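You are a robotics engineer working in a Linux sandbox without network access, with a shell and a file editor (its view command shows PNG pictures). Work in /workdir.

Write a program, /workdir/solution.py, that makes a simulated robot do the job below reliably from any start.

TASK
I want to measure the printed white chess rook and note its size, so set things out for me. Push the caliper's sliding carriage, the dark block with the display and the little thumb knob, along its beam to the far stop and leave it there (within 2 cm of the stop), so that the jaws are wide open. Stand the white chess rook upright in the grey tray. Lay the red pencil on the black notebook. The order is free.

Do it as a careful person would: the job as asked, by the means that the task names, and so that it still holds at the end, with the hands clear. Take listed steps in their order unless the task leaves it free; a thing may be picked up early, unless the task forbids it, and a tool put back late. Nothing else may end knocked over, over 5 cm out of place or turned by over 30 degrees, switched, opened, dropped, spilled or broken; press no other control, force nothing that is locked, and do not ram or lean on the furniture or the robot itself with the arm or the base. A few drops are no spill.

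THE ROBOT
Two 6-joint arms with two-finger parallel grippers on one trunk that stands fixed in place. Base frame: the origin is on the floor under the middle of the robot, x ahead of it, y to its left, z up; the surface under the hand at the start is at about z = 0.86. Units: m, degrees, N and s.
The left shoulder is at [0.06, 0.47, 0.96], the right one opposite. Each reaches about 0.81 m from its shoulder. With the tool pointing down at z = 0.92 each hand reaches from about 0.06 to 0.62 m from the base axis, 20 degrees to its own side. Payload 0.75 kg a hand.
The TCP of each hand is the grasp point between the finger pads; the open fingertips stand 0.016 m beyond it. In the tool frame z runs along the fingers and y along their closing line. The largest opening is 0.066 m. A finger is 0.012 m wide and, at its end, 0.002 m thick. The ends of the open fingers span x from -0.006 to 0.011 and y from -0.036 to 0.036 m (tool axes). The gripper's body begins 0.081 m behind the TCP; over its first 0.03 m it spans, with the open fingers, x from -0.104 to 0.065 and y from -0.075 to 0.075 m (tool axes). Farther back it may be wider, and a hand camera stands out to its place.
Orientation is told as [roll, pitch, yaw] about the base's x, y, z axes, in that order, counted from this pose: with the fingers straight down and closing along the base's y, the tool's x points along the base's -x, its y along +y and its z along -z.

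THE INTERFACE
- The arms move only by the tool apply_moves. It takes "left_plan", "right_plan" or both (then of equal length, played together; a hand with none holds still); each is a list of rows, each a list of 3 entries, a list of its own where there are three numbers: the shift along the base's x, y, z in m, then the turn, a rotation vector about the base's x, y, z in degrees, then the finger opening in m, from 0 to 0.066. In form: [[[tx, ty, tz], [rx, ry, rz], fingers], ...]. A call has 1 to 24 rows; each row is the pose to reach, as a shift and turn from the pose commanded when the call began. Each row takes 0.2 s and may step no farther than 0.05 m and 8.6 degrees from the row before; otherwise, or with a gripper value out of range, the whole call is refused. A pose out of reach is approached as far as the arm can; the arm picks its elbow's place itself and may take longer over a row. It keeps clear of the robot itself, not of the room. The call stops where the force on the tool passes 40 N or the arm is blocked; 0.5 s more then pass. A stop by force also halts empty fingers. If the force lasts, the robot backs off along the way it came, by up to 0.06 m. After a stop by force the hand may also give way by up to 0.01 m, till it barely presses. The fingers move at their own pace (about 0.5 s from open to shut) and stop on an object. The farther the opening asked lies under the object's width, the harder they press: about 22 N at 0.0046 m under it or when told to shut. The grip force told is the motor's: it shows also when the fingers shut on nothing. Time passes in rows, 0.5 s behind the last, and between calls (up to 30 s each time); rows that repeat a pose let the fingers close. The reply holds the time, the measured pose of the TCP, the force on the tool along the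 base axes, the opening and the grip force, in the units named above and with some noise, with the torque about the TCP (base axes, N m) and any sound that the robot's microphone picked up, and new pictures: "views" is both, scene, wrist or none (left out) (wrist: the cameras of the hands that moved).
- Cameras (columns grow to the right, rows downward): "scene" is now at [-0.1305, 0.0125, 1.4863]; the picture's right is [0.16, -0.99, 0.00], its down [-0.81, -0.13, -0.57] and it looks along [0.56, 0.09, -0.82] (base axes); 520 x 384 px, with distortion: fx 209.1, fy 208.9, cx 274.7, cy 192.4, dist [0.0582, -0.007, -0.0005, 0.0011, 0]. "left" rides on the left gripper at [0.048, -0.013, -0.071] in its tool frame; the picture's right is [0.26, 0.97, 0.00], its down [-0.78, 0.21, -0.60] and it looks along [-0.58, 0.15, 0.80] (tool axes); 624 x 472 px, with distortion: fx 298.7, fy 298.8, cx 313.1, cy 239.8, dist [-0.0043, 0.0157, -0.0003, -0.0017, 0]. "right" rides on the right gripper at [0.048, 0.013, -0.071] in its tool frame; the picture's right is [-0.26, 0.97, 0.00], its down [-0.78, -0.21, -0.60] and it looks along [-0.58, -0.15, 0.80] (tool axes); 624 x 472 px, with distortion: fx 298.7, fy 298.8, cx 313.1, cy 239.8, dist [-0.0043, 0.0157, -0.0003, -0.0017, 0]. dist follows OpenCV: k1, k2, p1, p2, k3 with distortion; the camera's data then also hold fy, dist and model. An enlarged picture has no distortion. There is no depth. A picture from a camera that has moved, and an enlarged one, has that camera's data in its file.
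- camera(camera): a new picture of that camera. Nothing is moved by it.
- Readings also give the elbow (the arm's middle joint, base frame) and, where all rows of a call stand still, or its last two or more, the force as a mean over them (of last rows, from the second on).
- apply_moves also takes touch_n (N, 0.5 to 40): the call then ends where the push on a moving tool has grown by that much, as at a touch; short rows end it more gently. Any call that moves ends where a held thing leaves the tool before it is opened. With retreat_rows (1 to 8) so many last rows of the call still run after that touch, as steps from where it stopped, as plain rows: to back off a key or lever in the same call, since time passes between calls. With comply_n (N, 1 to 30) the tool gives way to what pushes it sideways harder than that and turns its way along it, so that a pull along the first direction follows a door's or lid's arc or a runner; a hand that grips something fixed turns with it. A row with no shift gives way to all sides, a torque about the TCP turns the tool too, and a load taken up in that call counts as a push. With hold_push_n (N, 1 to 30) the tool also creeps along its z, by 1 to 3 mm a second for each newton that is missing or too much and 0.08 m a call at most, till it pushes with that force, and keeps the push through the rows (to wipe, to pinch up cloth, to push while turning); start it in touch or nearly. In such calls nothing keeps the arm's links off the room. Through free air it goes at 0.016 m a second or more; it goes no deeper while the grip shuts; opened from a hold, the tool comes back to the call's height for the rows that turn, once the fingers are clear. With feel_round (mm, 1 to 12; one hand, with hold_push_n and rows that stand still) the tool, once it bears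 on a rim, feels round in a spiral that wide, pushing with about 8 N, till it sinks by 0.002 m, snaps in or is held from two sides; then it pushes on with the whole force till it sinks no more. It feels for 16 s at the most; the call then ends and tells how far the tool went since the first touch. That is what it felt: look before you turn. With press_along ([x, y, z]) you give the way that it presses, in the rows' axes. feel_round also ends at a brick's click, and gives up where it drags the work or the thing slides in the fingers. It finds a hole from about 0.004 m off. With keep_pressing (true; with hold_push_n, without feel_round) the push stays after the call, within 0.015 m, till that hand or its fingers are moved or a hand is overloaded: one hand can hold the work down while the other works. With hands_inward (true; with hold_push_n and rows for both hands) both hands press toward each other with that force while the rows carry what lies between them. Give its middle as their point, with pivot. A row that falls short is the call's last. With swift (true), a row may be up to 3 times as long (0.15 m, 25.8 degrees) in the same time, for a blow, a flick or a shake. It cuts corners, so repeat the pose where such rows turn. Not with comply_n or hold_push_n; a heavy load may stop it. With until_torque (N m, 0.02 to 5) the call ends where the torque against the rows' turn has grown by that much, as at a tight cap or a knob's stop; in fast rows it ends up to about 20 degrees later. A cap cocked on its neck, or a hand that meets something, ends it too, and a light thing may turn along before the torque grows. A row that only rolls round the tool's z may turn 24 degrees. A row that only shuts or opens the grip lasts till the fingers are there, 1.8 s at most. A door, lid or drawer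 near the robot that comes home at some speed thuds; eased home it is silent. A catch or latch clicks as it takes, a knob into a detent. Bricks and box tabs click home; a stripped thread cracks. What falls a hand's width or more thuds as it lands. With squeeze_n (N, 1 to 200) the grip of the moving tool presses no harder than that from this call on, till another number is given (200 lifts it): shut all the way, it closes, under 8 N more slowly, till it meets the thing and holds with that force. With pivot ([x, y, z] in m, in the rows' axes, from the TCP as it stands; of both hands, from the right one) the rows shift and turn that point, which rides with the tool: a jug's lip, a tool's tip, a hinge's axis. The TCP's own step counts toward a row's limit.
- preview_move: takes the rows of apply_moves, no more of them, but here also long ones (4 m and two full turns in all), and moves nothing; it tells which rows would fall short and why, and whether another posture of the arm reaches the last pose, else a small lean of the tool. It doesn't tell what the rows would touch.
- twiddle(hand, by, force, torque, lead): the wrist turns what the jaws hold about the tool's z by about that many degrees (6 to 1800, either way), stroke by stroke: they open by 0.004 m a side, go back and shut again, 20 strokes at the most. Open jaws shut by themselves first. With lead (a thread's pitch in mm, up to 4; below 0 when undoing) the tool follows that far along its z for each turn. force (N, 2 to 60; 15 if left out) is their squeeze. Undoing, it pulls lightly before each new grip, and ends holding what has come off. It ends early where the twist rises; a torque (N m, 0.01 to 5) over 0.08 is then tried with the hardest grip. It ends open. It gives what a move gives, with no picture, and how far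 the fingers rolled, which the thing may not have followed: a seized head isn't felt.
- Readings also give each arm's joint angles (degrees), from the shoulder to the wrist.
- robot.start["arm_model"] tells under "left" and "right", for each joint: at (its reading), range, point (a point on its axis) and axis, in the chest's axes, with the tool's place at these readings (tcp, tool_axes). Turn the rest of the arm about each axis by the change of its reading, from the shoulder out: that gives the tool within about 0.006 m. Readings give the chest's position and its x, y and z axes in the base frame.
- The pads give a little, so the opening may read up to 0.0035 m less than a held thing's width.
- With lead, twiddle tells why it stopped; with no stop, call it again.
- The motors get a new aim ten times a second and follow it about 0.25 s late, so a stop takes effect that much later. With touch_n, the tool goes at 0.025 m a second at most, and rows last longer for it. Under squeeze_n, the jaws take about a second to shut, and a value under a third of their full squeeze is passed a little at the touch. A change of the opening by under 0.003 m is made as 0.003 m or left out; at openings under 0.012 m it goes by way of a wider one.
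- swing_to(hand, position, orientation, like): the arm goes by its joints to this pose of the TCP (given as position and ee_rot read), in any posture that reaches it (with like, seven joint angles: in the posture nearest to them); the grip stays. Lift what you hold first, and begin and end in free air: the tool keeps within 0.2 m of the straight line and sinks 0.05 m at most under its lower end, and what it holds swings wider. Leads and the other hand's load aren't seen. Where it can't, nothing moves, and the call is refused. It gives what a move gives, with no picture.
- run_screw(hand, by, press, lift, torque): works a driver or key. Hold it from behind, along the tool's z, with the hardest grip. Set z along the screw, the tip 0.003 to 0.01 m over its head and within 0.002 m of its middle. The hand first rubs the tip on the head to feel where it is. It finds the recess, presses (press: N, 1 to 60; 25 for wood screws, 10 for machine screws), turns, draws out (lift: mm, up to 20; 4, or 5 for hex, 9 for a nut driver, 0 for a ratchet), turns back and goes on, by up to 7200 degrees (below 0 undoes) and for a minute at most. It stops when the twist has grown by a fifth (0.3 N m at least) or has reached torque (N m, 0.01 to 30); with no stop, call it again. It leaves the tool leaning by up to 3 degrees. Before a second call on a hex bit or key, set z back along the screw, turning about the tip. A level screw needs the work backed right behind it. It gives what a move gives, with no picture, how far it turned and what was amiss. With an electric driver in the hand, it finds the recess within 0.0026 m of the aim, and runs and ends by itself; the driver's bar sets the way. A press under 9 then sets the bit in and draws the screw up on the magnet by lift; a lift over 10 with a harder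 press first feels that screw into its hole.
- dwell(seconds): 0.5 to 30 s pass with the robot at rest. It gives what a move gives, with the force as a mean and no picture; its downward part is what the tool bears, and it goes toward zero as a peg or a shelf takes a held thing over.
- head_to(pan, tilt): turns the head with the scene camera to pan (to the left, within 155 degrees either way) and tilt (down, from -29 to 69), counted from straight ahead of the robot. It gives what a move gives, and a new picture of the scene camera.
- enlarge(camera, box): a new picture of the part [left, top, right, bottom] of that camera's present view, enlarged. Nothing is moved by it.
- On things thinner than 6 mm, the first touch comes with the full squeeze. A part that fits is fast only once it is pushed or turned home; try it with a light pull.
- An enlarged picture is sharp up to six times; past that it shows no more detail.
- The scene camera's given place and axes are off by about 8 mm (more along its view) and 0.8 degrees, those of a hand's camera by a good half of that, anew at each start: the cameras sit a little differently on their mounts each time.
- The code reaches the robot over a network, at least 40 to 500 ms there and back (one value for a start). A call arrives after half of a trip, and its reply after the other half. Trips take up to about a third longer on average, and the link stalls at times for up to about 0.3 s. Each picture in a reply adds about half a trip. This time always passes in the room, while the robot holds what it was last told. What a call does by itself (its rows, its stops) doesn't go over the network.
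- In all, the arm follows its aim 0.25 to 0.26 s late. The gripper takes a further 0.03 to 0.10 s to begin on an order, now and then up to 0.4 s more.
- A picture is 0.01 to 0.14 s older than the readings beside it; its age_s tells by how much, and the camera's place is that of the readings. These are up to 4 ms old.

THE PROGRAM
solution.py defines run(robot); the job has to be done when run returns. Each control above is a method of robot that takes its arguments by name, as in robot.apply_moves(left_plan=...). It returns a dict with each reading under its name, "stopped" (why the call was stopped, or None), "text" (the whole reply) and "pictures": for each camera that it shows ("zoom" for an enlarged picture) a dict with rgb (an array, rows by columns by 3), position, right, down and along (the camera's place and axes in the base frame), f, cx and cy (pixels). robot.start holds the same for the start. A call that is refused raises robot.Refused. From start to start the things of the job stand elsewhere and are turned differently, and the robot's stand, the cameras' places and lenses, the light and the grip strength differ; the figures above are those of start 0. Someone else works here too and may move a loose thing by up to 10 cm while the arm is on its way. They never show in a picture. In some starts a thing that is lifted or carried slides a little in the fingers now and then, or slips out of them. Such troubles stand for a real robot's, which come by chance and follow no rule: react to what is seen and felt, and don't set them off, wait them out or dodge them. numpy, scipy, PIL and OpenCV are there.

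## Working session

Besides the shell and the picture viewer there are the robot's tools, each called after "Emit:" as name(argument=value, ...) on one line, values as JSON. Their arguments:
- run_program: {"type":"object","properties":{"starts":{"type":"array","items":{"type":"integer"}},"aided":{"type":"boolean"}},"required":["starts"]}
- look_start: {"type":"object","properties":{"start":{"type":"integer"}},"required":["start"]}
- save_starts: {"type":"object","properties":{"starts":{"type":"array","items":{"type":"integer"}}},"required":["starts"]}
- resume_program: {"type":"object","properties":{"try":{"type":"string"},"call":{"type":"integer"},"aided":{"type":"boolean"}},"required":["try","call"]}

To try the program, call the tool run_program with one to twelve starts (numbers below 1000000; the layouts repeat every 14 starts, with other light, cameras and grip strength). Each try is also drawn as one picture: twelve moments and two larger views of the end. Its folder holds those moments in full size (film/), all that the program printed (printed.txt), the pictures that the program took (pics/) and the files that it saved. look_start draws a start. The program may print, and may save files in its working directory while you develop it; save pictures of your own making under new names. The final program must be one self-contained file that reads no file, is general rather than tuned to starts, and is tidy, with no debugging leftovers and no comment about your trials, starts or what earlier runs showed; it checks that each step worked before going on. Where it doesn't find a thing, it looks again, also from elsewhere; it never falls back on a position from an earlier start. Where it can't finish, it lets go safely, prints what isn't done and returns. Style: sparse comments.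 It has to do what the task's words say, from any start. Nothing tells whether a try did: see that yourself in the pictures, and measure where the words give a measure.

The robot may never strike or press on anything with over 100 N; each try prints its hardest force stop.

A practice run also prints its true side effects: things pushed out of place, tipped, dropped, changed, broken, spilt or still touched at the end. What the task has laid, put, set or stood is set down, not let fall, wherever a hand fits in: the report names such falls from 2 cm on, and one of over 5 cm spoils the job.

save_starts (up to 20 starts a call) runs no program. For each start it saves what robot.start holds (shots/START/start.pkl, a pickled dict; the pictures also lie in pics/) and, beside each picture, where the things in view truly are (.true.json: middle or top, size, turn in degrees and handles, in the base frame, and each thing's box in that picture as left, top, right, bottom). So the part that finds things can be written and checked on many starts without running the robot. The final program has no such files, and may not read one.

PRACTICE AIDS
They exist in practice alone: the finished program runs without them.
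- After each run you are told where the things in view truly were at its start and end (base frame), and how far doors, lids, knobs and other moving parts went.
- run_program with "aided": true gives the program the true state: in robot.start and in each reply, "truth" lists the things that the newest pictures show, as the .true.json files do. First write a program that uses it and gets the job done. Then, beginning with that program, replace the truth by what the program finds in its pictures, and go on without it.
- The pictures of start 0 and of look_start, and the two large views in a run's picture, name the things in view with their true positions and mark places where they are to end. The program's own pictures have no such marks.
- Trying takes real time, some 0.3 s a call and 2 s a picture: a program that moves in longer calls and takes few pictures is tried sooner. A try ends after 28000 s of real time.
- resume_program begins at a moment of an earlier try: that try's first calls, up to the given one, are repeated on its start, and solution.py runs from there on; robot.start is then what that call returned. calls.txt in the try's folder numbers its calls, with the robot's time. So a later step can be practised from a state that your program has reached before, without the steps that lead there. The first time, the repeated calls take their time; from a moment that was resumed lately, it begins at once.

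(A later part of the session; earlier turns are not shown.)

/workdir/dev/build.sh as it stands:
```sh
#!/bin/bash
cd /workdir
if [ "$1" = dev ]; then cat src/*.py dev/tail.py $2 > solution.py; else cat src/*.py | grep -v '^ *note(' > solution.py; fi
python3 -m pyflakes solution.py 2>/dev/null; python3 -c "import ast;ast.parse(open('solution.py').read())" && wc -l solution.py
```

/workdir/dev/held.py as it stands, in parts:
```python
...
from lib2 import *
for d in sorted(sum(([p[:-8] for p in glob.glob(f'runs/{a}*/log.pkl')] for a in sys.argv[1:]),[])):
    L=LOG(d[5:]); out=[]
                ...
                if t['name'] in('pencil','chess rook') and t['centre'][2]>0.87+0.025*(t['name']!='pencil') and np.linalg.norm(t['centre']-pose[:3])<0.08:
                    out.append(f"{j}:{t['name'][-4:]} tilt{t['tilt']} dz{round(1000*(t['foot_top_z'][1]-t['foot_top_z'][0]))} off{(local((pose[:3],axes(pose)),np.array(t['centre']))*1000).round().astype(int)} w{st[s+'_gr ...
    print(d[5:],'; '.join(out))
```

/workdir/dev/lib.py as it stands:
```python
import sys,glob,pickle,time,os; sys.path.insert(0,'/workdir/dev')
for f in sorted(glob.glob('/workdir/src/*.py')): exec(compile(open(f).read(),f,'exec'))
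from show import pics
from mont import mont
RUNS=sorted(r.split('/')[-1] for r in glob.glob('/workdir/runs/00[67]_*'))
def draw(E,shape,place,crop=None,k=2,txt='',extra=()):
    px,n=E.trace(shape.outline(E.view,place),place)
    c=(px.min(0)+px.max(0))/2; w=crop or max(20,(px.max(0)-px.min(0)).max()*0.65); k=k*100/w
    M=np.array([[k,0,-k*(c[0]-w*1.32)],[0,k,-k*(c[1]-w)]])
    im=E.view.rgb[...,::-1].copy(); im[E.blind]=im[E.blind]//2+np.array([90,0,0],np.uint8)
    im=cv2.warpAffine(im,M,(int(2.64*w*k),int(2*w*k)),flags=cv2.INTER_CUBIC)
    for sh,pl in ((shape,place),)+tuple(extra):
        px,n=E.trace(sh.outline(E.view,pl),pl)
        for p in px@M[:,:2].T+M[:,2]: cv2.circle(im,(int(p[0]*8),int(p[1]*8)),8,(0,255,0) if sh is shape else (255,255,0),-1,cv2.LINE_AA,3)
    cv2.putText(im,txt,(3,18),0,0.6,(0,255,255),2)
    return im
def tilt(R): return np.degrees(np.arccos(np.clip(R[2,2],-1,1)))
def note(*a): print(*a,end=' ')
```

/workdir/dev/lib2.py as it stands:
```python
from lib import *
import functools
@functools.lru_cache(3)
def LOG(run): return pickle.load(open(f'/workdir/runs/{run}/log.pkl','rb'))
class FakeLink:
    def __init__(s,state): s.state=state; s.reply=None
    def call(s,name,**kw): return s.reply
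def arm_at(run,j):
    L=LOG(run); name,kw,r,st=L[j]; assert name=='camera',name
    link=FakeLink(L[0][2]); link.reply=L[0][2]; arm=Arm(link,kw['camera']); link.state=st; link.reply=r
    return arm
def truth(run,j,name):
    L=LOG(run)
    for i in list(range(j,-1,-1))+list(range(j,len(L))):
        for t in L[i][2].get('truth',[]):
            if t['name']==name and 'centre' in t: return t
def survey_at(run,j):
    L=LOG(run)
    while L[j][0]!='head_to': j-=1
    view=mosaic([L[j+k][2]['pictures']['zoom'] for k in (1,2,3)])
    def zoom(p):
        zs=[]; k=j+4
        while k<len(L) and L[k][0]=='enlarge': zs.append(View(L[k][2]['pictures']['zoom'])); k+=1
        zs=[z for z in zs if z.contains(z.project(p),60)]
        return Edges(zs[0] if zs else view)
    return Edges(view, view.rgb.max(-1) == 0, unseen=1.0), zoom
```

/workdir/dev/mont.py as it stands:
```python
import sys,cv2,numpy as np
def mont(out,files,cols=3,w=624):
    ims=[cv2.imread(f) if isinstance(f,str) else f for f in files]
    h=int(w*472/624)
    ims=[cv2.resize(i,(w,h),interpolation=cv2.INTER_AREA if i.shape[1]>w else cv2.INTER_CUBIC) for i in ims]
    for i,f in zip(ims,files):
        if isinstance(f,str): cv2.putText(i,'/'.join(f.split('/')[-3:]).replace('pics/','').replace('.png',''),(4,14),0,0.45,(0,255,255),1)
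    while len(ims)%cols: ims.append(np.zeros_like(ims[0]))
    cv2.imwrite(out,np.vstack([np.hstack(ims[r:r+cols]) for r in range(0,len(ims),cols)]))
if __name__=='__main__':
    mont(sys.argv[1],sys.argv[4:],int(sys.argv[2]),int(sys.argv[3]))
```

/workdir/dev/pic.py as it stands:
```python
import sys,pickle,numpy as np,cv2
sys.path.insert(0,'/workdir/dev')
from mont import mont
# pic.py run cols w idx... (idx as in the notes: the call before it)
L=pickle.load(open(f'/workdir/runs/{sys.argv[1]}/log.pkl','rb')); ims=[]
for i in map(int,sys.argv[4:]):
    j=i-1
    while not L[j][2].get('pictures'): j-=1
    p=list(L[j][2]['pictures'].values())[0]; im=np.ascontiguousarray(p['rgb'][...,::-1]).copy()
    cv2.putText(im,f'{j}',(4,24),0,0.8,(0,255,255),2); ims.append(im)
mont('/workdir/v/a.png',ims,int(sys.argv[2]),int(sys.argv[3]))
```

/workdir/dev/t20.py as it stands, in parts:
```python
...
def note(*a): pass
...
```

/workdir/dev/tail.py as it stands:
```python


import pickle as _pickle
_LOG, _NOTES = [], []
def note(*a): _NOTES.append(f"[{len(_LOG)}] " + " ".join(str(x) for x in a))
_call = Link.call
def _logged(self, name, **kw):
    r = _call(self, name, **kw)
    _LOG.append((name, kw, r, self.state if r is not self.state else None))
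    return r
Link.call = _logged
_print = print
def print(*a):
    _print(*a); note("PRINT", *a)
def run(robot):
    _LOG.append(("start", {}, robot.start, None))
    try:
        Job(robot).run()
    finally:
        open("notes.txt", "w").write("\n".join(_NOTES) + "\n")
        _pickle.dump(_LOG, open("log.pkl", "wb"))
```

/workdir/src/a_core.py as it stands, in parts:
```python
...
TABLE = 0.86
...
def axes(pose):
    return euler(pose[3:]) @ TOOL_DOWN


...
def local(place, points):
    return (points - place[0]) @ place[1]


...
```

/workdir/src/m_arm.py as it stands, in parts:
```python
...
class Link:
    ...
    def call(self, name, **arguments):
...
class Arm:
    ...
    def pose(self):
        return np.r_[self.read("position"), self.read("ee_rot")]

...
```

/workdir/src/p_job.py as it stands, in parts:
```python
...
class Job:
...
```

```bash
cd /workdir && cat > dev/slip.py <<'EOF'


# practice only: each thing leaves the fingers once on the way
_play, _left = Arm.play, {}
def _slipping(self, start, poses, **options):
    _play(self, start, poses, **options)
    if self.load:
        rng = np.random.default_rng(int(abs(self.link.robot.start["left_position"][0]) * 1e4 + self.load * 1e4))
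        _left[self.load] = _left.get(self.load, int(rng.integers(2, 6))) - 1
        if _left[self.load] == 0:
            note("PRINT practice slip", self.load, self.pose.round(3))
            for w in (self.load + 0.012, 0.0):
                self.link.call("apply_moves", **{f"{self.side}_plan": [[[0, 0, 0], [0, 0, 0], w]] * 4})
Arm.play = _slipping
Job.caliper_open = staticmethod(lambda b: True)
Job.TRIES = 6
EOF
dev/build.sh dev dev/slip.py
```

```text
1421 solution.py
```

Emit:
run_program(starts=[53,54,55,57,59,60], aided=true)

```text
start 53: the program ran to its end; ended at 417 s after 244 calls; force stops 1, the hardest at 40 N; side effects: bench rook tipped; parts tray was pushed out of place; pencil was dropped, not set down; pencil was let fall 9 cm into its place; picture: runs/017_start53/film.png
truly, at the start (base frame, m): caliper slider middle [0.323, -0.159, 0.868], slid to 0.0 (shut 0.0, open 0.12); chess rook middle [0.418, 0.08, 0.884], turned 30.0 degrees; parts tray top [0.596, 0.196, 0.864], turned -168.0 degrees; pencil middle [0.3, 0.125, 0.864], turned 21.0 degrees; notebook middle [0.302, 0.375, 0.866], turned 50.0 degrees; caliper middle [0.34, -0.095, 0.862], turned 90.0 degrees; corner bracket middle [0.515, -0.08, 0.88], turned 106.0 degrees; soldering iron middle [0.591, 0.3, 0.899], turned -90.0 degrees; parts tray middle [0.596, 0.196, 0.874], turned -168.0 degrees; kit cup middle [0.545, 0.47, 0.888], turned 90.0 degrees; chess pawn middle [0.565, -0.035, 0.882], turned -55.0 degrees; soldering iron rest middle [0.625, 0.3, 0.883], turned -90.0 degrees; tinned lamp board middle [0.565, -0.15, 0.866], turned -86.0 degrees; bearing drawer middle [0.394, -0.005, 0.715], slid to 0.0 (shut 0.0, open 0.336); hand tool drawer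 middle [0.394, 0.485, 0.715], slid to 0.0 (shut 0.0, open 0.336); pasted sensor board middle [0.565, -0.25, 0.866], turned -96.0 degrees
truly, at the end (base frame, m): caliper slider middle [0.323, -0.159, 0.868], slid to 0.0 (shut 0.0, open 0.12); chess rook middle [0.473, 0.252, 0.875], turned 14.0 degrees; parts tray top [0.634, 0.23, 0.864], turned -180.0 degrees; pencil middle [0.305, 0.37, 0.877], turned 166.0 degrees; notebook middle [0.302, 0.375, 0.866], turned 50.0 degrees; mug middle [0.35, -0.582, 0.907], turned 90.0 degrees; nut cup middle [0.545, 0.58, 0.89], turned 90.0 degrees
truly, parts that move: caliper slider slides from 0 (shut) to 120 (open) mm: 0 at the start, 0 to 0 on the way, 0 at the end; bearing drawer slides from 0 (shut) to 336 (open) mm: 0 at the start, 0 to 0 on the way, 0 at the end; hand tool drawer slides from 0 (shut) to 336 (open) mm: 0 at the start, 0 to 0 on the way, 0 at the end; soldering station power switch turns from 0 (shut) to 44 (open) degrees: -0 at the start, -0 to -0 on the way, -0 at the end; soldering station heat dial turns from 0 (shut) to 120 (open) degrees: 0 at the start, 0 to 0 on the way, 0 at the end
Looking again: the rook has moved.
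Looking again: the pencil has left the fingers.
Looking again: the rook has left the fingers.
Looking again: the left arm was stopped: stopped in row 3 (left hand): the force on the tool passed its limit at 40 N (the readings are from after the stop); the commanded pose is now the measured one.
Looking again: no hand can take up the fallen rook.
Looking again: the rook is no longer where it was.
Not done: the rook does not stand in the tray.

start 54: the program ran to its end; ended at 1185 s after 608 calls; force stops 0; side effects: bench rook tipped; picture: runs/017_start54/film.png
truly, at the start (base frame, m): caliper slider middle [0.323, -0.209, 0.868], slid to 0.0 (shut 0.0, open 0.12); chess rook middle [0.403, -0.036, 0.884], turned 162.0 degrees; parts tray top [0.561, 0.02, 0.864], turned -1.0 degrees; pencil middle [0.301, 0.158, 0.864], turned 20.0 degrees; notebook middle [0.274, 0.361, 0.866], turned 166.0 degrees; caliper middle [0.34, -0.145, 0.862], turned 90.0 degrees; parts tray middle [0.561, 0.02, 0.874], turned -1.0 degrees; corner bracket middle [0.515, -0.13, 0.88], turned 106.0 degrees; soldering iron middle [0.591, 0.25, 0.899], turned -90.0 degrees; chess pawn middle [0.565, -0.085, 0.882], turned -55.0 degrees; soldering iron rest middle [0.625, 0.25, 0.883], turned -90.0 degrees; kit cup middle [0.545, 0.42, 0.888], turned 90.0 degrees; tinned lamp board middle [0.565, -0.2, 0.866], turned -86.0 degrees; bearing drawer middle [0.394, -0.055, 0.715], slid to 0.0 (shut 0.0, open 0.336); pasted sensor board middle [0.565, -0.3, 0.866], turned -96.0 degrees; soldering station power switch middle [0.717, 0.057, 0.913], turned to -0.0 degrees (shut 0.0, open 44.0)
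truly, at the end (base frame, m): caliper slider middle [0.323, -0.209, 0.868], slid to 0.0 (shut 0.0, open 0.12); chess rook middle [0.59, -0.005, 0.889], turned -70.0 degrees; parts tray top [0.561, 0.02, 0.864], turned -1.0 degrees; pencil middle [0.272, 0.351, 0.877], turned 102.0 degrees; notebook middle [0.274, 0.361, 0.866], turned 166.0 degrees; mug middle [0.35, -0.632, 0.907], turned 90.0 degrees; screw cup middle [0.545, 0.63, 0.89], turned 90.0 degrees; nut cup middle [0.545, 0.53, 0.89], turned 90.0 degrees
truly, parts that move: caliper slider slides from 0 (shut) to 120 (open) mm: 0 at the start, 0 to 0 on the way, 0 at the end; bearing drawer slides from 0 (shut) to 336 (open) mm: 0 at the start, 0 to 0 on the way, 0 at the end; soldering station power switch turns from 0 (shut) to 44 (open) degrees: -0 at the start, -0 to -0 on the way, -0 at the end; soldering station heat dial turns from 0 (shut) to 120 (open) degrees: 0 at the start, 0 to 0 on the way, 0 at the end; hand tool drawer slides from 0 (shut) to 336 (open) mm: 0 at the start, 0 to 0 on the way, 0 at the end; reflow plate power switch turns from 0 (shut) to 44 (open) degrees: -0 at the start, -0 to -0 on the way, -0 at the end
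Looking again: the rook is no longer where it was.
Looking again: the fingers missed the pencil.
Looking again: the rook has left the fingers.
Looking again: the pencil has left the fingers.
Looking again: the hand's camera doesn't find the rook.
Looking again: the rook is not in sight.
Looking again: the rook is not in sight.
Looking again: the rook is not in sight.
Not done: the rook does not stand in the tray.

start 55: the program ran to its end; ended at 371 s after 189 calls; force stops 0; side effects: none; picture: runs/017_start55/film.png
truly, at the start (base frame, m): caliper slider middle [0.323, -0.209, 0.868], slid to 0.0 (shut 0.0, open 0.12); chess rook middle [0.534, -0.009, 0.884], turned 136.0 degrees; parts tray top [0.629, 0.144, 0.864], turned 88.0 degrees; pencil middle [0.263, 0.072, 0.864], turned 85.0 degrees; notebook middle [0.377, 0.368, 0.866], turned -86.0 degrees; caliper middle [0.34, -0.145, 0.862], turned 90.0 degrees; corner bracket middle [0.515, -0.13, 0.88], turned 106.0 degrees; soldering iron middle [0.591, 0.25, 0.899], turned -90.0 degrees; kit cup middle [0.545, 0.42, 0.888], turned 90.0 degrees; soldering iron rest middle [0.625, 0.25, 0.883], turned -90.0 degrees; chess pawn middle [0.565, -0.085, 0.882], turned -55.0 degrees; parts tray middle [0.629, 0.144, 0.874], turned 88.0 degrees; bearing drawer middle [0.394, -0.055, 0.715], slid to 0.0 (shut 0.0, open 0.336); tinned lamp board middle [0.565, -0.2, 0.866], turned -86.0 degrees; nut cup middle [0.545, 0.53, 0.89], turned 90.0 degrees; hand tool drawer middle [0.394, 0.435, 0.715], slid to 0.0 (shut 0.0, open 0.336)
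truly, at the end (base frame, m): caliper slider middle [0.323, -0.209, 0.868], slid to 0.0 (shut 0.0, open 0.12); chess rook middle [0.63, 0.143, 0.888], turned 68.0 degrees; parts tray top [0.629, 0.144, 0.864], turned 88.0 degrees; pencil middle [0.378, 0.364, 0.877], turned 158.0 degrees; notebook middle [0.377, 0.369, 0.866], turned -86.0 degrees; mug middle [0.35, -0.632, 0.907], turned 90.0 degrees
truly, parts that move: caliper slider slides from 0 (shut) to 120 (open) mm: 0 at the start, 0 to 0 on the way, 0 at the end; bearing drawer slides from 0 (shut) to 336 (open) mm: 0 at the start, 0 to 0 on the way, 0 at the end; hand tool drawer slides from 0 (shut) to 336 (open) mm: 0 at the start, 0 to 0 on the way, 0 at the end; soldering station power switch turns from 0 (shut) to 44 (open) degrees: -0 at the start, -0 to -0 on the way, -0 at the end; soldering station heat dial turns from 0 (shut) to 120 (open) degrees: 0 at the start, 0 to 0 on the way, 0 at the end; fume extractor power switch turns from 0 (shut) to 44 (open) degrees: -0 at the start, -0 to -0 on the way, -0 at the end
Looking again: the rook has left the fingers.
Looking again: the pencil has left the fingers.
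All done.

start 57: the program ran to its end; ended at 490 s after 220 calls; force stops 0; side effects: parts tray tipped; parts tray was pushed out of place; picture: runs/017_start57/film.png
truly, at the start (base frame, m): caliper slider middle [0.323, -0.209, 0.868], slid to 0.0 (shut 0.0, open 0.12); chess rook middle [0.545, -0.023, 0.884], turned 47.0 degrees; parts tray top [0.49, 0.173, 0.864], turned 1.0 degrees; pencil middle [0.34, 0.063, 0.864], turned -68.0 degrees; notebook middle [0.341, 0.45, 0.866], turned -140.0 degrees; caliper middle [0.34, -0.145, 0.862], turned 90.0 degrees; corner bracket middle [0.515, -0.13, 0.88], turned 106.0 degrees; chess pawn middle [0.565, -0.085, 0.882], turned -55.0 degrees; parts tray middle [0.49, 0.173, 0.874], turned 1.0 degrees; bearing drawer middle [0.394, -0.055, 0.715], slid to 0.0 (shut 0.0, open 0.336); tinned lamp board middle [0.565, -0.2, 0.866], turned -86.0 degrees; pasted sensor board middle [0.565, -0.3, 0.866], turned -96.0 degrees; soldering iron middle [0.591, 0.25, 0.899], turned -90.0 degrees; kit cup middle [0.545, 0.42, 0.888], turned 90.0 degrees; soldering iron rest middle [0.625, 0.25, 0.883], turned -90.0 degrees
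truly, at the end (base frame, m): caliper slider middle [0.323, -0.209, 0.868], slid to 0.0 (shut 0.0, open 0.12); chess rook middle [0.343, 0.259, 0.884], turned -86.0 degrees; parts tray top [0.257, 0.291, 0.905], turned 168.0 degrees; pencil middle [0.333, 0.456, 0.877], turned -25.0 degrees; notebook middle [0.341, 0.45, 0.866], turned -140.0 degrees; mug middle [0.35, -0.632, 0.907], turned 90.0 degrees; parts tray middle [0.255, 0.281, 0.905], turned 168.0 degrees; screw cup middle [0.545, 0.63, 0.89], turned 90.0 degrees; nut cup middle [0.545, 0.53, 0.89], turned 90.0 degrees
truly, parts that move: caliper slider slides from 0 (shut) to 120 (open) mm: 0 at the start, 0 to 0 on the way, 0 at the end; bearing drawer slides from 0 (shut) to 336 (open) mm: 0 at the start, 0 to 0 on the way, 0 at the end; soldering station power switch turns from 0 (shut) to 44 (open) degrees: -0 at the start, -0 to -0 on the way, -0 at the end; soldering station heat dial turns from 0 (shut) to 120 (open) degrees: 0 at the start, 0 to 0 on the way, 0 at the end; hand tool drawer slides from 0 (shut) to 336 (open) mm: 0 at the start, 0 to 0 on the way, 0 at the end
Looking again: the rook has left the fingers.
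Looking again: the pencil has left the fingers.
Looking again: no pose in reach for moving the rook.
Looking again: no pose in reach for moving the rook.
Looking again: no pose in reach for moving the rook.
Looking again: the tray is not in sight.
Not done: the rook does not stand in the tray.

start 59: the program ran to its end; ended at 282 s after 155 calls; force stops 0; side effects: none; picture: runs/017_start59/film.png
truly, at the start (base frame, m): caliper slider middle [0.323, -0.209, 0.868], slid to 0.0 (shut 0.0, open 0.12); chess rook middle [0.441, 0.013, 0.884], turned -116.0 degrees; parts tray top [0.502, 0.135, 0.864], turned 109.0 degrees; pencil middle [0.248, 0.061, 0.864], turned -105.0 degrees; notebook middle [0.358, 0.422, 0.866], turned -4.0 degrees; caliper middle [0.34, -0.145, 0.862], turned 90.0 degrees; parts tray middle [0.502, 0.135, 0.874], turned 109.0 degrees; corner bracket middle [0.515, -0.13, 0.88], turned 106.0 degrees; chess pawn middle [0.565, -0.085, 0.882], turned -55.0 degrees; soldering iron middle [0.591, 0.25, 0.899], turned -90.0 degrees; tinned lamp board middle [0.565, -0.2, 0.866], turned -86.0 degrees; bearing drawer middle [0.394, -0.055, 0.715], slid to 0.0 (shut 0.0, open 0.336); soldering iron rest middle [0.625, 0.25, 0.883], turned -90.0 degrees; kit cup middle [0.545, 0.42, 0.888], turned 90.0 degrees; pasted sensor board middle [0.565, -0.3, 0.866], turned -96.0 degrees
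truly, at the end (base frame, m): caliper slider middle [0.323, -0.209, 0.868], slid to 0.0 (shut 0.0, open 0.12); chess rook middle [0.502, 0.133, 0.888], turned -90.0 degrees; parts tray top [0.502, 0.135, 0.864], turned 109.0 degrees; pencil middle [0.363, 0.415, 0.877], turned 111.0 degrees; notebook middle [0.358, 0.422, 0.866], turned -4.0 degrees; mug middle [0.35, -0.632, 0.907], turned 90.0 degrees
truly, parts that move: caliper slider slides from 0 (shut) to 120 (open) mm: 0 at the start, 0 to 0 on the way, 0 at the end; bearing drawer slides from 0 (shut) to 336 (open) mm: 0 at the start, 0 to 0 on the way, 0 at the end; soldering station power switch turns from 0 (shut) to 44 (open) degrees: -0 at the start, -0 to -0 on the way, -0 at the end; soldering station heat dial turns from 0 (shut) to 120 (open) degrees: 0 at the start, 0 to 0 on the way, 0 at the end; hand tool drawer slides from 0 (shut) to 336 (open) mm: 0 at the start, 0 to 0 on the way, 0 at the end; reflow plate power switch turns from 0 (shut) to 44 (open) degrees: -0 at the start, -0 to -0 on the way, -0 at the end
Looking again: the rook has moved.
Looking again: the pencil has left the fingers.
Looking again: the rook has left the fingers.
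All done.

start 60: the program ran to its end; ended at 453 s after 261 calls; force stops 5, the hardest at 43 N; side effects: bench rook tipped; bench rook was dropped, not set down; pencil was let fall 5 cm into its place; picture: runs/017_start60/film.png
truly, at the start (base frame, m): caliper slider middle [0.323, -0.209, 0.868], slid to 0.0 (shut 0.0, open 0.12); chess rook middle [0.457, -0.068, 0.884], turned 163.0 degrees; parts tray top [0.434, 0.061, 0.864], turned -106.0 degrees; pencil middle [0.439, 0.184, 0.864], turned 170.0 degrees; notebook middle [0.384, 0.457, 0.866], turned 4.0 degrees; caliper middle [0.34, -0.145, 0.862], turned 90.0 degrees; parts tray middle [0.434, 0.061, 0.874], turned -106.0 degrees; kit cup middle [0.545, 0.42, 0.888], turned 90.0 degrees; soldering iron middle [0.591, 0.25, 0.899], turned -90.0 degrees; corner bracket middle [0.515, -0.13, 0.88], turned 106.0 degrees; soldering iron rest middle [0.625, 0.25, 0.883], turned -90.0 degrees; chess pawn middle [0.565, -0.085, 0.882], turned -55.0 degrees; nut cup middle [0.545, 0.53, 0.89], turned 90.0 degrees; tinned lamp board middle [0.565, -0.2, 0.866], turned -86.0 degrees; hand tool drawer middle [0.394, 0.435, 0.715], slid to 0.0 (shut 0.0, open 0.336); bearing drawer middle [0.394, -0.055, 0.715], slid to 0.0 (shut 0.0, open 0.336)
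truly, at the end (base frame, m): caliper slider middle [0.323, -0.209, 0.868], slid to 0.0 (shut 0.0, open 0.12); chess rook middle [0.438, 0.02, 0.879], turned 136.0 degrees; parts tray top [0.431, 0.014, 0.864], turned -104.0 degrees; pencil middle [0.391, 0.455, 0.877], turned 119.0 degrees; notebook middle [0.38, 0.455, 0.866], turned 4.0 degrees; mug middle [0.35, -0.632, 0.907], turned 90.0 degrees
truly, parts that move: caliper slider slides from 0 (shut) to 120 (open) mm: 0 at the start, 0 to 0 on the way, 0 at the end; hand tool drawer slides from 0 (shut) to 336 (open) mm: 0 at the start, 0 to 0 on the way, 0 at the end; bearing drawer slides from 0 (shut) to 336 (open) mm: 0 at the start, 0 to 0 on the way, 0 at the end; soldering station heat dial turns from 0 (shut) to 120 (open) degrees: 0 at the start, 0 to 0 on the way, 0 at the end; soldering station power switch turns from 0 (shut) to 44 (open) degrees: -0 at the start, -0 to -0 on the way, -0 at the end; fume extractor fan turns from 0 (shut) to 360 (open) degrees: 0 at the start, 0 to 0 on the way, 0 at the end; fume extractor power switch turns from 0 (shut) to 44 (open) degrees: -0 at the start, -0 to -0 on the way, -0 at the end
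Looking again: the rook has left the fingers.
Looking again: the pencil has left the fingers.
Looking again: the left arm was stopped: stopped in row 3 (left hand): the force on the tool passed its limit at 40 N (the readings are from after the stop); the commanded pose is now the measured one.
Looking again: the left arm was stopped: stopped in row 3 (left hand): the force on the tool passed its limit at 40 N (the readings are from after the stop); the commanded pose is now the measured one.
Looking again: the left arm was stopped: stopped in row 3 (left hand): the force on the tool passed its limit at 40 N (the readings are from after the stop); the commanded pose is now the measured one.
Looking again: the left arm was stopped: stopped in row 3 (left hand): the force on the tool passed its limit at 43 N (the readings are from after the stop); the commanded pose is now the measured one.
Looking again: the left arm was stopped: stopped in row 2 (left hand): the force on the tool passed its limit at 40 N (the readings are from after the stop); the commanded pose is now the measured one.
Not done: the rook does not stand in the tray.
```

```bash
cd /workdir; for s in 53 57 60; do echo == $s; grep -E 'PRINT|plan|righting|held|grip|release' runs/017_start$s/notes.txt | sed 's/the force on the tool.*//; s/  */ /g; s/Looking again: //' | cut -c1-170; done
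```

```text
== 53
[12] plan left [-25. -18.] -17.0 0.062
[16] PRINT the rook has moved.
[23] plan left (0, 10) 0 205 0.088
[40] grip 0.0059 31.9
[46] PRINT practice slip 0.0075 [ 0.309 0.369 0.976 0.4 10.4 -14.3 ]
[49] PRINT the pencil has left the fingers.
[56] plan left [-30. -22.] 13.0 0.058
[69] grip 0.0234 32.0
[72] PRINT practice slip 0.0262 [ 0.564 0.19 0.978 -1. -31.1 12.7 ]
[75] PRINT the rook has left the fingers.
[90] plan left (0, 0) 180 205 0.048
[105] grip 0.0059 32.1
[116] release 0.0059
[133] righting 12.0
[133] plan left (-125, -10) [ 0.63 0.22 0.89 -11.42 -29.27 56.04] [ 0.47 0.24 0.88 -0. -29.7 -80. ]
[142] PRINT the left arm was stopped: stopped in row 3 (left hand): 
[157] PRINT no hand can take up the fallen rook.
[170] righting 23.5
[170] plan left (125, 160) [ 0.65 0.22 0.88 22.57 27.52 -118.35] [ 0.47 0.25 0.88 0. 29.7 100. ]
[181] PRINT the rook is no longer where it was.
[197] righting 19.9
[197] plan left (-125, -30) [ 0.68 0.21 0.88 -33.3 -24.9 67.01] [ 0.47 0.24 0.88 -0. -29.7 -80. ]
[216] grip 0.0242 31.8
[228] release 0.0242
[245] PRINT Not done: the rook does not stand in the tray.
== 57
[12] plan left [-45. -46.] 55.0 0.058
[24] grip 0.0233 32.8
[27] PRINT practice slip 0.0262 [ 0.489 0.101 1.002 4.8 -37.5 29.4 ]
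[30] PRINT the rook has left the fingers.
[45] plan left (0, 0) 180 205 0.082
[59] grip 0.0059 32.8
[61] PRINT practice slip 0.0075 [ 3.32e-01 5.10e-02 9.59e-01 1.00e-01 -1.00e-01 -6.78e+01]
[64] PRINT the pencil has left the fingers.
[79] righting 2.3
[79] plan left (-64, 10) [ 0.41 0.19 0.88 11.62 30.83 -51.62] [ 0.33 0.25 0.91 0. -64. 80. ]
[89] grip 0.0271 33.1
[98] release 0.0271
[116] plan left (0, 0) 180 205 0.088
[130] grip 0.0059 33.1
[140] release 0.0055
[157] PRINT no pose in reach for moving the rook.
[170] PRINT no pose in reach for moving the rook.
[183] PRINT no pose in reach for moving the rook.
[208] PRINT the tray is not in sight.
[221] PRINT Not done: the rook does not stand in the tray.
== 60
[12] plan right [-35. 35.] 54.0 0.058
[23] grip 0.0233 32.6
[27] PRINT practice slip 0.0262 [ 4.14e-01 3.50e-02 9.69e-01 -2.00e-01 -3.55e+01 5.49e+01]
[30] held 0.2 [-10. 23. -2.] 25
[32] PRINT the rook has left the fingers.
[48] plan left (0, 0) 180 205 0.082
[63] grip 0.0059 33.2
[69] PRINT practice slip 0.0075 [ 0.391 0.457 0.952 1.2 -0.7 -61. ]
[72] PRINT the pencil has left the fingers.
[87] righting 2.3
[87] plan left (-64, -10) [ 0.47 0.09 0.88 -11.61 30.85 41.56] [ 0.33 0.13 0.91 -0. -64. 60. ]
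[98] PRINT the left arm was stopped: stopped in row 3 (left hand): 
[113] plan left (0, 0) 180 205 0.048
[128] grip 0.0059 32.9
[138] release 0.0056
[155] righting 2.5
[155] plan left (57, 170) [ 4.7000e-01 7.0000e-02 8.9000e-01 1.2610e+01 -3.7570e+01 -1.4021e+02] [ 3.3e-01 8.0e-02 9.1e-01 0.0e+00 5.1e+01 -1.4e+02]
[165] PRINT the left arm was stopped: stopped in row 3 (left hand): 
[181] righting 3.0
[181] plan left (-64, -10) [ 0.47 0.07 0.88 -11.61 30.68 41.26] [ 0.33 0.08 0.91 0. -64. 40. ]
[192] PRINT the left arm was stopped: stopped in row 3 (left hand): 
[207] righting 3.3
[207] plan left (57, 170) [ 4.6000e-01 6.0000e-02 8.9000e-01 1.2600e+01 -3.7650e+01 -1.4097e+02] [ 3.3e-01 8.0e-02 9.1e-01 0.0e+00 5.1e+01 -1.4e+02]
[218] PRINT the left arm was stopped: stopped in row 3 (left hand): 
[234] righting 3.4
[234] plan left (-64, -10) [ 0.46 0.05 0.88 -11.6 30.8 41.18] [ 0.33 0.08 0.91 0. -64. 40. ]
[247] PRINT the left arm was stopped: stopped in row 2 (left hand): 
[262] PRINT Not done: the rook does not stand in the tray.
```

```bash
cd /workdir && cat dev/log.py; cat > dev/trk.py <<'EOF'
from lib2 import *
# trk.py run [a-b]: changes in the true places of rook and tray
run=sys.argv[1]; L=LOG(run); last={}
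for j,(name,kw,r,st) in enumerate(L):
    for t in r.get('truth',[]):
        if t['name'] in sys.argv[2].split(',') and 'centre' in t:
            v=np.r_[np.array(t['centre'])*1000,t['tilt'],t['yaw']].round()
            if t['name'] not in last or np.abs(v-last[t['name']])[:4].max()>2.5: print(j,t['name'],v.astype(int).tolist(),end='; '); last[t['name']]=v
print()
EOF
for s in 53 54 57 60; do python3 dev/trk.py 017_start$s 'chess rook,parts tray'; done; python3 dev/log.py 017_start60 86-99;  python3 dev/pic.py 017_start60 4 390 77 90 94 97
```

```text
import sys,pickle,numpy as np
L=pickle.load(open(f'runs/{sys.argv[1]}/log.pkl','rb'))
for span in sys.argv[2:]:
    a,b=map(int,span.split('-'))
    for i in range(a,min(b+1,len(L))):
        name,kw,r,st=L[i]; side='left' if 'left_plan' in kw else 'right' if 'right_plan' in kw else None
        if side:
            p=kw[side+'_plan']; print(i,side[0],len(p),(np.array(p[-1][0])*1000).round().astype(int),kw.get('hold_push_n',''),'->',(np.array(r[side+'_position'])*1000).round(1),r[side+'_ee_rot'],'F',r[side+'_ft_force'],'g',r[side+'_grip_width'],r[side+'_grip_force'],r['stopped'] or '')
        else: print(i,name,[(t['name'][-6:],t['centre'],t.get('yaw')) for t in r.get('truth',[]) if 'centre' in t and t['name'] in('chess rook','pencil','notebook','caliper','parts tray')] if name=='camera' else '')
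0 chess rook [418, 80, 884, 0, 30]; 0 parts tray [596, 196, 874, 0, -168]; 14 chess rook [359, 89, 884, 0, 33]; 69 chess rook [360, 89, 930, 1, 33]; 70 chess rook [360, 89, 945, 1, 33]; 71 chess rook [561, 189, 956, 2, 67]; 72 chess rook [605, 215, 879, 95, -46]; 139 chess rook [620, 216, 879, 96, -47]; 139 parts tray [611, 197, 874, 0, -168]; 140 chess rook [625, 217, 878, 95, -47]; 140 parts tray [616, 197, 874, 0, -168]; 141 parts tray [619, 198, 874, 0, -168]; 176 chess rook [650, 206, 880, 99, -80]; 176 parts tray [633, 193, 874, 0, -173]; 177 chess rook [653, 206, 882, 103, -97]; 181 chess rook [656, 197, 879, 95, 162]; 181 parts tray [631, 189, 874, 0, -172]; 204 chess rook [661, 204, 879, 95, 155]; 204 parts tray [637, 200, 874, 0, -178]; 212 chess rook [666, 212, 879, 96, 153]; 212 parts tray [641, 208, 874, 0, 179]; 215 chess rook [669, 215, 880, 100, 159]; 215 parts tray [642, 211, 874, 0, 179]; 216 chess rook [662, 238, 896, 104, 159]; 216 parts tray [634, 230, 874, 0, -180]; 217 chess rook [676, 220, 969, 101, 160]; 218 chess rook [671, 214, 981, 100, 160]; 219 chess rook [668, 215, 974, 100, 159]; 220 chess rook [527, 244, 986, 108, 69]; 221 chess rook [471, 254, 990, 102, 19]; 222 chess rook [469, 259, 950, 102, 20]; 224 chess rook [476, 254, 901, 101, 19]; 225 chess rook [472, 255, 884, 102, 20]; 226 chess rook [473, 254, 877, 102, 19]; 229 chess rook [473, 252, 875, 95, 14]; 
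0 chess rook [403, -36, 884, 0, 162]; 0 parts tray [561, 20, 874, 0, -1]; 18 chess rook [451, -85, 884, 0, 162]; 19 chess rook [460, -94, 884, 0, 161]; 67 chess rook [459, -95, 924, 3, 161]; 68 chess rook [461, -96, 946, 1, 162]; 69 chess rook [531, 51, 960, 2, 164]; 70 chess rook [529, 56, 944, 2, 165]; 72 chess rook [590, -5, 889, 130, -70]; 
0 chess rook [545, -23, 884, 0, 47]; 0 parts tray [490, 173, 874, 0, 1]; 24 chess rook [544, -24, 910, 3, 46]; 25 chess rook [545, -25, 940, 0, 46]; 26 chess rook [484, 100, 976, 11, 123]; 27 chess rook [363, 143, 875, 95, 62]; 28 chess rook [406, 211, 875, 95, -127]; 85 chess rook [403, 211, 875, 95, -132]; 85 parts tray [486, 176, 874, 0, 1]; 88 parts tray [489, 201, 881, 6, 28]; 89 chess rook [403, 210, 939, 95, -139]; 89 parts tray [491, 199, 942, 6, 28]; 90 chess rook [403, 211, 947, 94, -141]; 90 parts tray [491, 199, 952, 7, 28]; 91 chess rook [340, 246, 933, 37, -101]; 91 parts tray [319, 275, 1014, 81, 148]; 92 chess rook [332, 264, 932, 3, -84]; 92 parts tray [263, 274, 986, 96, 171]; 93 chess rook [331, 263, 913, 2, -85]; 93 parts tray [261, 277, 965, 93, 170]; 94 chess rook [332, 261, 899, 4, -85]; 94 parts tray [261, 277, 950, 91, 170]; 95 chess rook [331, 263, 886, 3, -85]; 95 parts tray [261, 278, 939, 92, 170]; 99 chess rook [342, 260, 886, 9, -86]; 99 parts tray [255, 281, 905, 90, 168]; 100 chess rook [343, 259, 884, 0, -86]; 
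0 chess rook [457, -68, 884, 0, 163]; 0 parts tray [434, 61, 874, 0, -106]; 23 chess rook [457, -69, 917, 2, 163]; 24 chess rook [459, -68, 942, 0, 163]; 25 chess rook [418, 28, 964, 2, -178]; 26 chess rook [414, 31, 945, 0, -177]; 27 chess rook [443, 66, 879, 95, 135]; 28 chess rook [446, 63, 879, 95, 135]; 92 chess rook [446, 57, 879, 96, 135]; 92 parts tray [436, 54, 874, 0, -105]; 95 chess rook [446, 54, 879, 96, 135]; 97 parts tray [436, 50, 874, 0, -105]; 162 chess rook [444, 49, 879, 96, 136]; 162 parts tray [435, 46, 874, 0, -104]; 186 chess rook [443, 42, 879, 96, 136]; 186 parts tray [434, 38, 874, 0, -104]; 191 chess rook [442, 39, 879, 95, 135]; 191 parts tray [434, 34, 874, 0, -104]; 214 chess rook [440, 28, 879, 95, 136]; 214 parts tray [432, 23, 874, 0, -103]; 240 chess rook [438, 22, 879, 95, 136]; 240 parts tray [431, 16, 874, 0, -104]; 
86 enlarge 
87 l 24 [ 225 -538 -185]  -> [423.9  62.1 972. ] [1.8, -10.5, 11.5] F [-16.5, 20.4, -7.4] g 0.0659 0.0 
88 camera [('s rook', [0.446, 0.063, 0.879], 135.0), ('pencil', [0.391, 0.455, 0.877], 119.0), ('tebook', [0.384, 0.457, 0.866], 4.0), ('s tray', [0.435, 0.061, 0.874], -105.0), ('aliper', [0.34, -0.145, 0.862], 90.0)]
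89 l 15 [ 56  46 -12]  -> [480.3 108.2 960.2] [-11.3, 30.3, 41.5] F [-17.3, 8.5, -2.2] g 0.0659 0.0 
90 l 6 [ -7 -12 -38]  -> [475.1  97.7 924.9] [-11.5, 30.8, 41.4] F [4.5, -1.3, 5.7] g 0.0659 0.1 
91 camera [('s rook', [0.446, 0.063, 0.879], 135.0), ('pencil', [0.391, 0.455, 0.877], 119.0), ('tebook', [0.384, 0.457, 0.866], 4.0), ('s tray', [0.435, 0.061, 0.874], -105.0), ('aliper', [0.34, -0.145, 0.862], 90.0)]
92 l 6 [-11 -18 -42]  -> [468.7  79.2 897. ] [-13.5, 31.1, 41.5] F [7.1, -1.8, 15.1] g 0.0437 0.0 
93 l 3 [ -4   0 -14]  -> [469.   77.5 896.2] [-14.0, 31.2, 41.5] F [12.2, -0.3, 23.2] g 0.044 0.0 
94 l 3 [ -4   2 -13]  -> [468.9  77.  895.9] [-14.0, 31.2, 41.6] F [7.1, 3.2, 28.8] g 0.0444 2.0 
95 l 3 [ -4   3 -13]  -> [468.4  76.6 895.8] [-13.7, 30.9, 41.9] F [0.0, 7.3, 31.8] g 0.0448 3.7 
96 camera [('s rook', [0.446, 0.054, 0.879], 135.0), ('pencil', [0.391, 0.455, 0.877], 119.0), ('tebook', [0.384, 0.457, 0.866], 4.0), ('s tray', [0.436, 0.052, 0.874], -105.0), ('aliper', [0.34, -0.145, 0.862], 90.0)]
97 l 3 [ -4  -5 -13]  -> [467.8  74.5 897.8] [-13.1, 30.5, 42.1] F [12.4, -6.9, 4.2] g 0.0437 0.1 stopped in row 3 (left hand): the force on the tool passed its limit at 40 N (the readings are from after the stop); the commanded pose is now the measured one
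98 l 9 [-21  45 102]  -> [450.1 117.9 989.6] [-12.1, 30.8, 42.7] F [20.1, -12.9, 1.3] g 0.0437 0.0 
99 l 21 [-250  482  160]  -> [ 198.4  599.7 1169.4] [-2.8, 0.1, -1.4] F [-1.9, -4.1, -6.9] g 0.0659 0.1 
```

```bash
cd /workdir && cat > dev/slides.py <<'EOF'
from lib2 import *
for d in sorted(sum(([p[:-8] for p in glob.glob(f'runs/{a}*/log.pkl')] for a in sys.argv[1:]),[])):
    L=LOG(d[5:]); tr={}
    for j,(name,kw,r,st) in enumerate(L):
        if name!='apply_moves': continue
        s='left' if 'left_plan' in kw else 'right'
        if r[s+'_grip_force']<15 or r[s+'_grip_width']<.003 or 'hold_push_n' in kw: continue
        pose=np.r_[r[s+'_position'],r[s+'_ee_rot']]
        for t in r.get('truth',[]):
            if t['name'] in('pencil','chess rook') and np.linalg.norm(t['centre']-pose[:3])<0.06:
                tr.setdefault(t['name'][-4:],[]).append([*(local((pose[:3],axes(pose)),np.array(t['centre']))*1000),1000*(t['foot_top_z'][1]-t['foot_top_z'][0]),1000*r[s+'_grip_width'],1000*(t['foot_top_z'][0]-TABLE)])
    print(d[5:],' '.join(f"{k}: jump{np.abs(np.diff(np.array(v)[:,:5],axis=0)).max(0).round().astype(int).tolist()} top{np.array(v)[:,5].max():.0f}" for k,v in tr.items() if len(v)>1).replace(', ',','))
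EOF
python3 dev/slides.py 010 011 014 015 016
```

```text
010_start13 rook: jump[1,1,1,12,0] top91 ncil: jump[2,1,2,5,0] top75
010_start2 rook: jump[1,9,2,12,0] top108 ncil: jump[6,2,3,23,0] top61
010_start3 rook: jump[1,1,1,6,0] top69 ncil: jump[1,1,1,6,0] top102
010_start4 rook: jump[1,1,1,6,0] top74 ncil: jump[1,6,1,10,0] top92
010_start5 rook: jump[2,3,2,3,0] top75 ncil: jump[1,2,1,6,0] top83
010_start8 rook: jump[1,6,3,16,0] top91 ncil: jump[2,1,3,5,0] top82
011_start2 rook: jump[1,3,2,1,0] top77 ncil: jump[6,3,5,24,0] top56
011_start29 rook: jump[1,4,2,2,0] top82 ncil: jump[1,1,1,7,0] top72
011_start31 ncil: jump[2,1,1,5,0] top104 rook: jump[1,1,1,2,0] top82
011_start33 rook: jump[2,2,2,1,0] top75 ncil: jump[1,2,1,10,1] top73
011_start34 ncil: jump[1,1,1,6,0] top80 rook: jump[1,1,1,1,0] top71
011_start35 rook: jump[1,1,1,2,0] top80 ncil: jump[1,3,1,5,0] top106
011_start37 rook: jump[1,2,1,1,0] top70 ncil: jump[3,2,1,13,0] top58
011_start38 ncil: jump[4,6,2,24,0] top90 rook: jump[10,12,9,7,0] top101
011_start39 rook: jump[1,1,1,2,0] top80 ncil: jump[2,3,1,5,0] top111
011_start40 rook: jump[1,1,1,3,0] top83 ncil: jump[2,3,1,5,1] top98
014_start16 rook: jump[2,3,1,1,0] top77 ncil: jump[5,3,5,26,0] top52
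014_start30 rook: jump[1,3,2,2,0] top74 ncil: jump[8,3,7,26,1] top54
014_start41 rook: jump[2,1,1,3,0] top81 ncil: jump[2,1,2,4,0] top58
014_start42 rook: jump[1,2,2,2,0] top73 ncil: jump[4,2,2,8,0] top63
014_start43 rook: jump[5,2,3,8,0] top81 ncil: jump[1,1,1,9,0] top61
014_start45 rook: jump[1,1,0,1,0] top68 ncil: jump[1,1,1,5,0] top94
014_start46 rook: jump[1,1,1,2,0] top78 ncil: jump[1,6,1,10,0] top89
014_start50 rook: jump[3,2,4,1,0] top90 ncil: jump[2,1,2,4,0] top80
015_start44 rook: jump[2,5,2,1,0] top92 ncil: jump[6,3,4,26,0] top52
015_start47 rook: jump[1,1,2,1,0] top78 ncil: jump[1,1,1,7,1] top68
015_start51 rook: jump[4,4,7,3,0] top106 ncil: jump[2,2,1,13,1] top51
016_start48 rook: jump[1,0,1,1,0] top87 ncil: jump[1,1,0,6,0] top106
016_start49 rook: jump[1,1,1,2,0] top78 ncil: jump[1,3,1,5,0] top111
016_start52 rook: jump[8,8,5,6,0] top104 ncil: jump[3,6,2,35,1] top88
```

```bash
cd /workdir && cat > dev/stall.py <<'EOF'
from lib2 import *
ev=[]
for d in sorted(sum(([p[:-8] for p in glob.glob(f'runs/{a}*/log.pkl')] for a in sys.argv[1:]),[])):
    L=LOG(d[5:]); prev=L[0][2]; k=0
    for j,(name,kw,r,st) in enumerate(L):
        if name=='apply_moves':
            s='left' if 'left_plan' in kw else 'right'; want=np.array(kw[s+'_plan'][-1][0]); got=np.array(r[s+'_position'])-prev[s+'_position']
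            n=np.linalg.norm(want)
            if 'hold_push_n' not in kw and n>0.006 and got@want/n<0.002:
                ev.append((round(n*1000),round(want[2]*1000),round(got@want/n*1000,1),r[s+'_ft_force'][2],d[5:].replace('_start','/'),j))
        if 'left_position' in r: prev=r
for e in sorted(ev)[::-1][:60]: print(*[str(x) for x in e],end=' | ')
print(len(ev))
EOF
python3 dev/stall.py 011 014 015 016; echo; python3 dev/stall.py 017; python3 dev/pic.py 017_start54 4 390 112 113 120 124; grep -E 'Fallen|spot|plan' runs/017_start54/notes.txt | sed -n '12,40p' | tr '\n' ';' | sed 's/  */ /g'
```

```text
19 15 -2.3 -1.5 015/51 55 | 13 -13 -2.2 7.4 011/33 64 | 12 -11 1.6 0.6 014/16 74 | 11 11 0.1 -9.3 011/38 118 | 11 8 -8.5 -2.2 015/44 138 | 10 10 -1.3 -2.5 011/2 65 | 10 8 -10.0 -1.8 014/30 60 | 10 -10 0.6 0.2 011/37 65 | 9 7 -8.1 -3.0 011/2 58 | 9 -9 1.7 7.8 016/49 85 | 9 -9 0.6 7.2 016/48 122 | 8 8 -1.2 -1.0 011/2 64 | 8 8 -2.9 -1.9 011/38 117 | 8 -7 0.2 -0.2 014/43 75 | 8 -8 0.8 3.2 014/46 43 | 8 -8 0.4 0.2 016/52 59 | 7 7 1.0 1.1 011/2 104 | 7 7 0.9 -8.2 014/16 68 | 7 7 -0.1 -3.4 014/16 67 | 7 -7 0.5 2.9 014/42 43 | 7 -7 0.2 4.7 011/38 40 | 6 6 1.3 -5.1 011/33 92 | 6 6 0.9 -5.2 014/42 67 | 6 -6 1.7 4.1 014/16 114 | 24

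25 -24 -1.1 6.1 017/53 141 | 24 -24 0.2 27.1 017/53 140 | 18 -12 1.7 -0.3 017/55 17 | 18 -17 0.7 19.3 017/60 215 | 18 -17 0.4 34.0 017/60 216 | 17 -16 -0.9 -2.0 017/60 217 | 16 -14 1.5 22.3 017/60 163 | 15 -13 -0.1 1.8 017/60 191 | 14 -13 0.3 17.3 017/60 187 | 14 -13 0.2 31.8 017/60 95 | 14 -13 0.2 28.8 017/60 94 | 14 -13 0.2 28.1 017/60 189 | 14 -13 0.1 22.0 017/60 188 | 14 -13 -0.3 -0.3 017/60 164 | 14 -13 -0.9 4.2 017/60 97 | 14 -14 0.6 23.2 017/60 93 | 11 -6 0.6 20.1 017/53 211 | 11 -6 0.3 22.7 017/53 210 | 11 -10 0.5 16.5 017/60 241 | 10 -9 -0.7 2.6 017/60 246 | 10 -10 1.8 4.0 017/59 69 | 10 -10 0.4 26.8 017/60 245 | 10 -10 0.3 19.8 017/60 243 | 10 -10 0.3 19.6 017/60 242 | 10 -10 0.2 -0.4 017/54 71 | 9 -8 0.1 16.4 017/53 179 | 9 -8 -0.1 9.5 017/53 177 | 9 -9 0.3 12.3 017/53 178 | 7 2 0.7 1.1 017/55 94 | 7 -6 1.1 3.7 017/54 35 | 6 -6 0.7 7.4 017/53 205 | 6 -6 0.2 12.0 017/53 207 | 6 -6 -0.1 11.7 017/53 206 | 33
[86] Fallen 0.9 0.46 [ 0.325 -0.238];[87] Fallen 0.73 0.53 [0.643 0.467];[88] Fallen 0.68 0.23 [0.25 0.302];[89] Fallen 0.64 0.38 [0.565 0.464];[90] Fallen 0.64 0.53 [ 0.598 -0.01 ];[97] Fallen 0.77 0.42 [ 0.652 -0.01 ];[98] Fallen 0.68 0.38 [0.622 0.008];[99] Fallen 0.52 0.22 [0.271 0.32 ];[100] Fallen 0.46 0.41 [ 0.673 -0.022];[101] Fallen 0.39 0.38 [0.601 0.023];[110] Fallen 0.84 0.59 [0.601 0.02 ];[111] Fallen 0.59 0.6 [0.583 0.029];[112] Fallen 0.41 0.38 [ 0.337 -0.229];[113] Fallen 0.35 0.44 [0.613 0.041];[114] Fallen 0.35 0.38 [ 0.589 -0.001];[116] plan left (0, -5) 0 205 0.088;[118] spot Notebook 0.84 [ 2. 34. -5.];[149] Fallen 0.92 0.51 [ 0.325 -0.241];[150] Fallen 0.72 0.5 [0.643 0.467];[151] Fallen 0.69 0.23 [0.25 0.302];[152] Fallen 0.66 0.55 [ 0.598 -0.01 ];[153] Fallen 0.64 0.38 [0.568 0.464];[160] Fallen 0.77 0.41 [ 0.652 -0.01 ];[161] Fallen 0.66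 0.39 [0.622 0.008];[162] Fallen 0.51 0.21 [0.271 0.32 ];[163] Fallen 0.46 0.42 [ 0.673 -0.022];[164] Fallen 0.37 0.37 [0.601 0.023];[173] Fallen 0.83 0.6 [0.601 0.02 ];[174] Fallen 0.62 0.59 [0.583 0.029];
```

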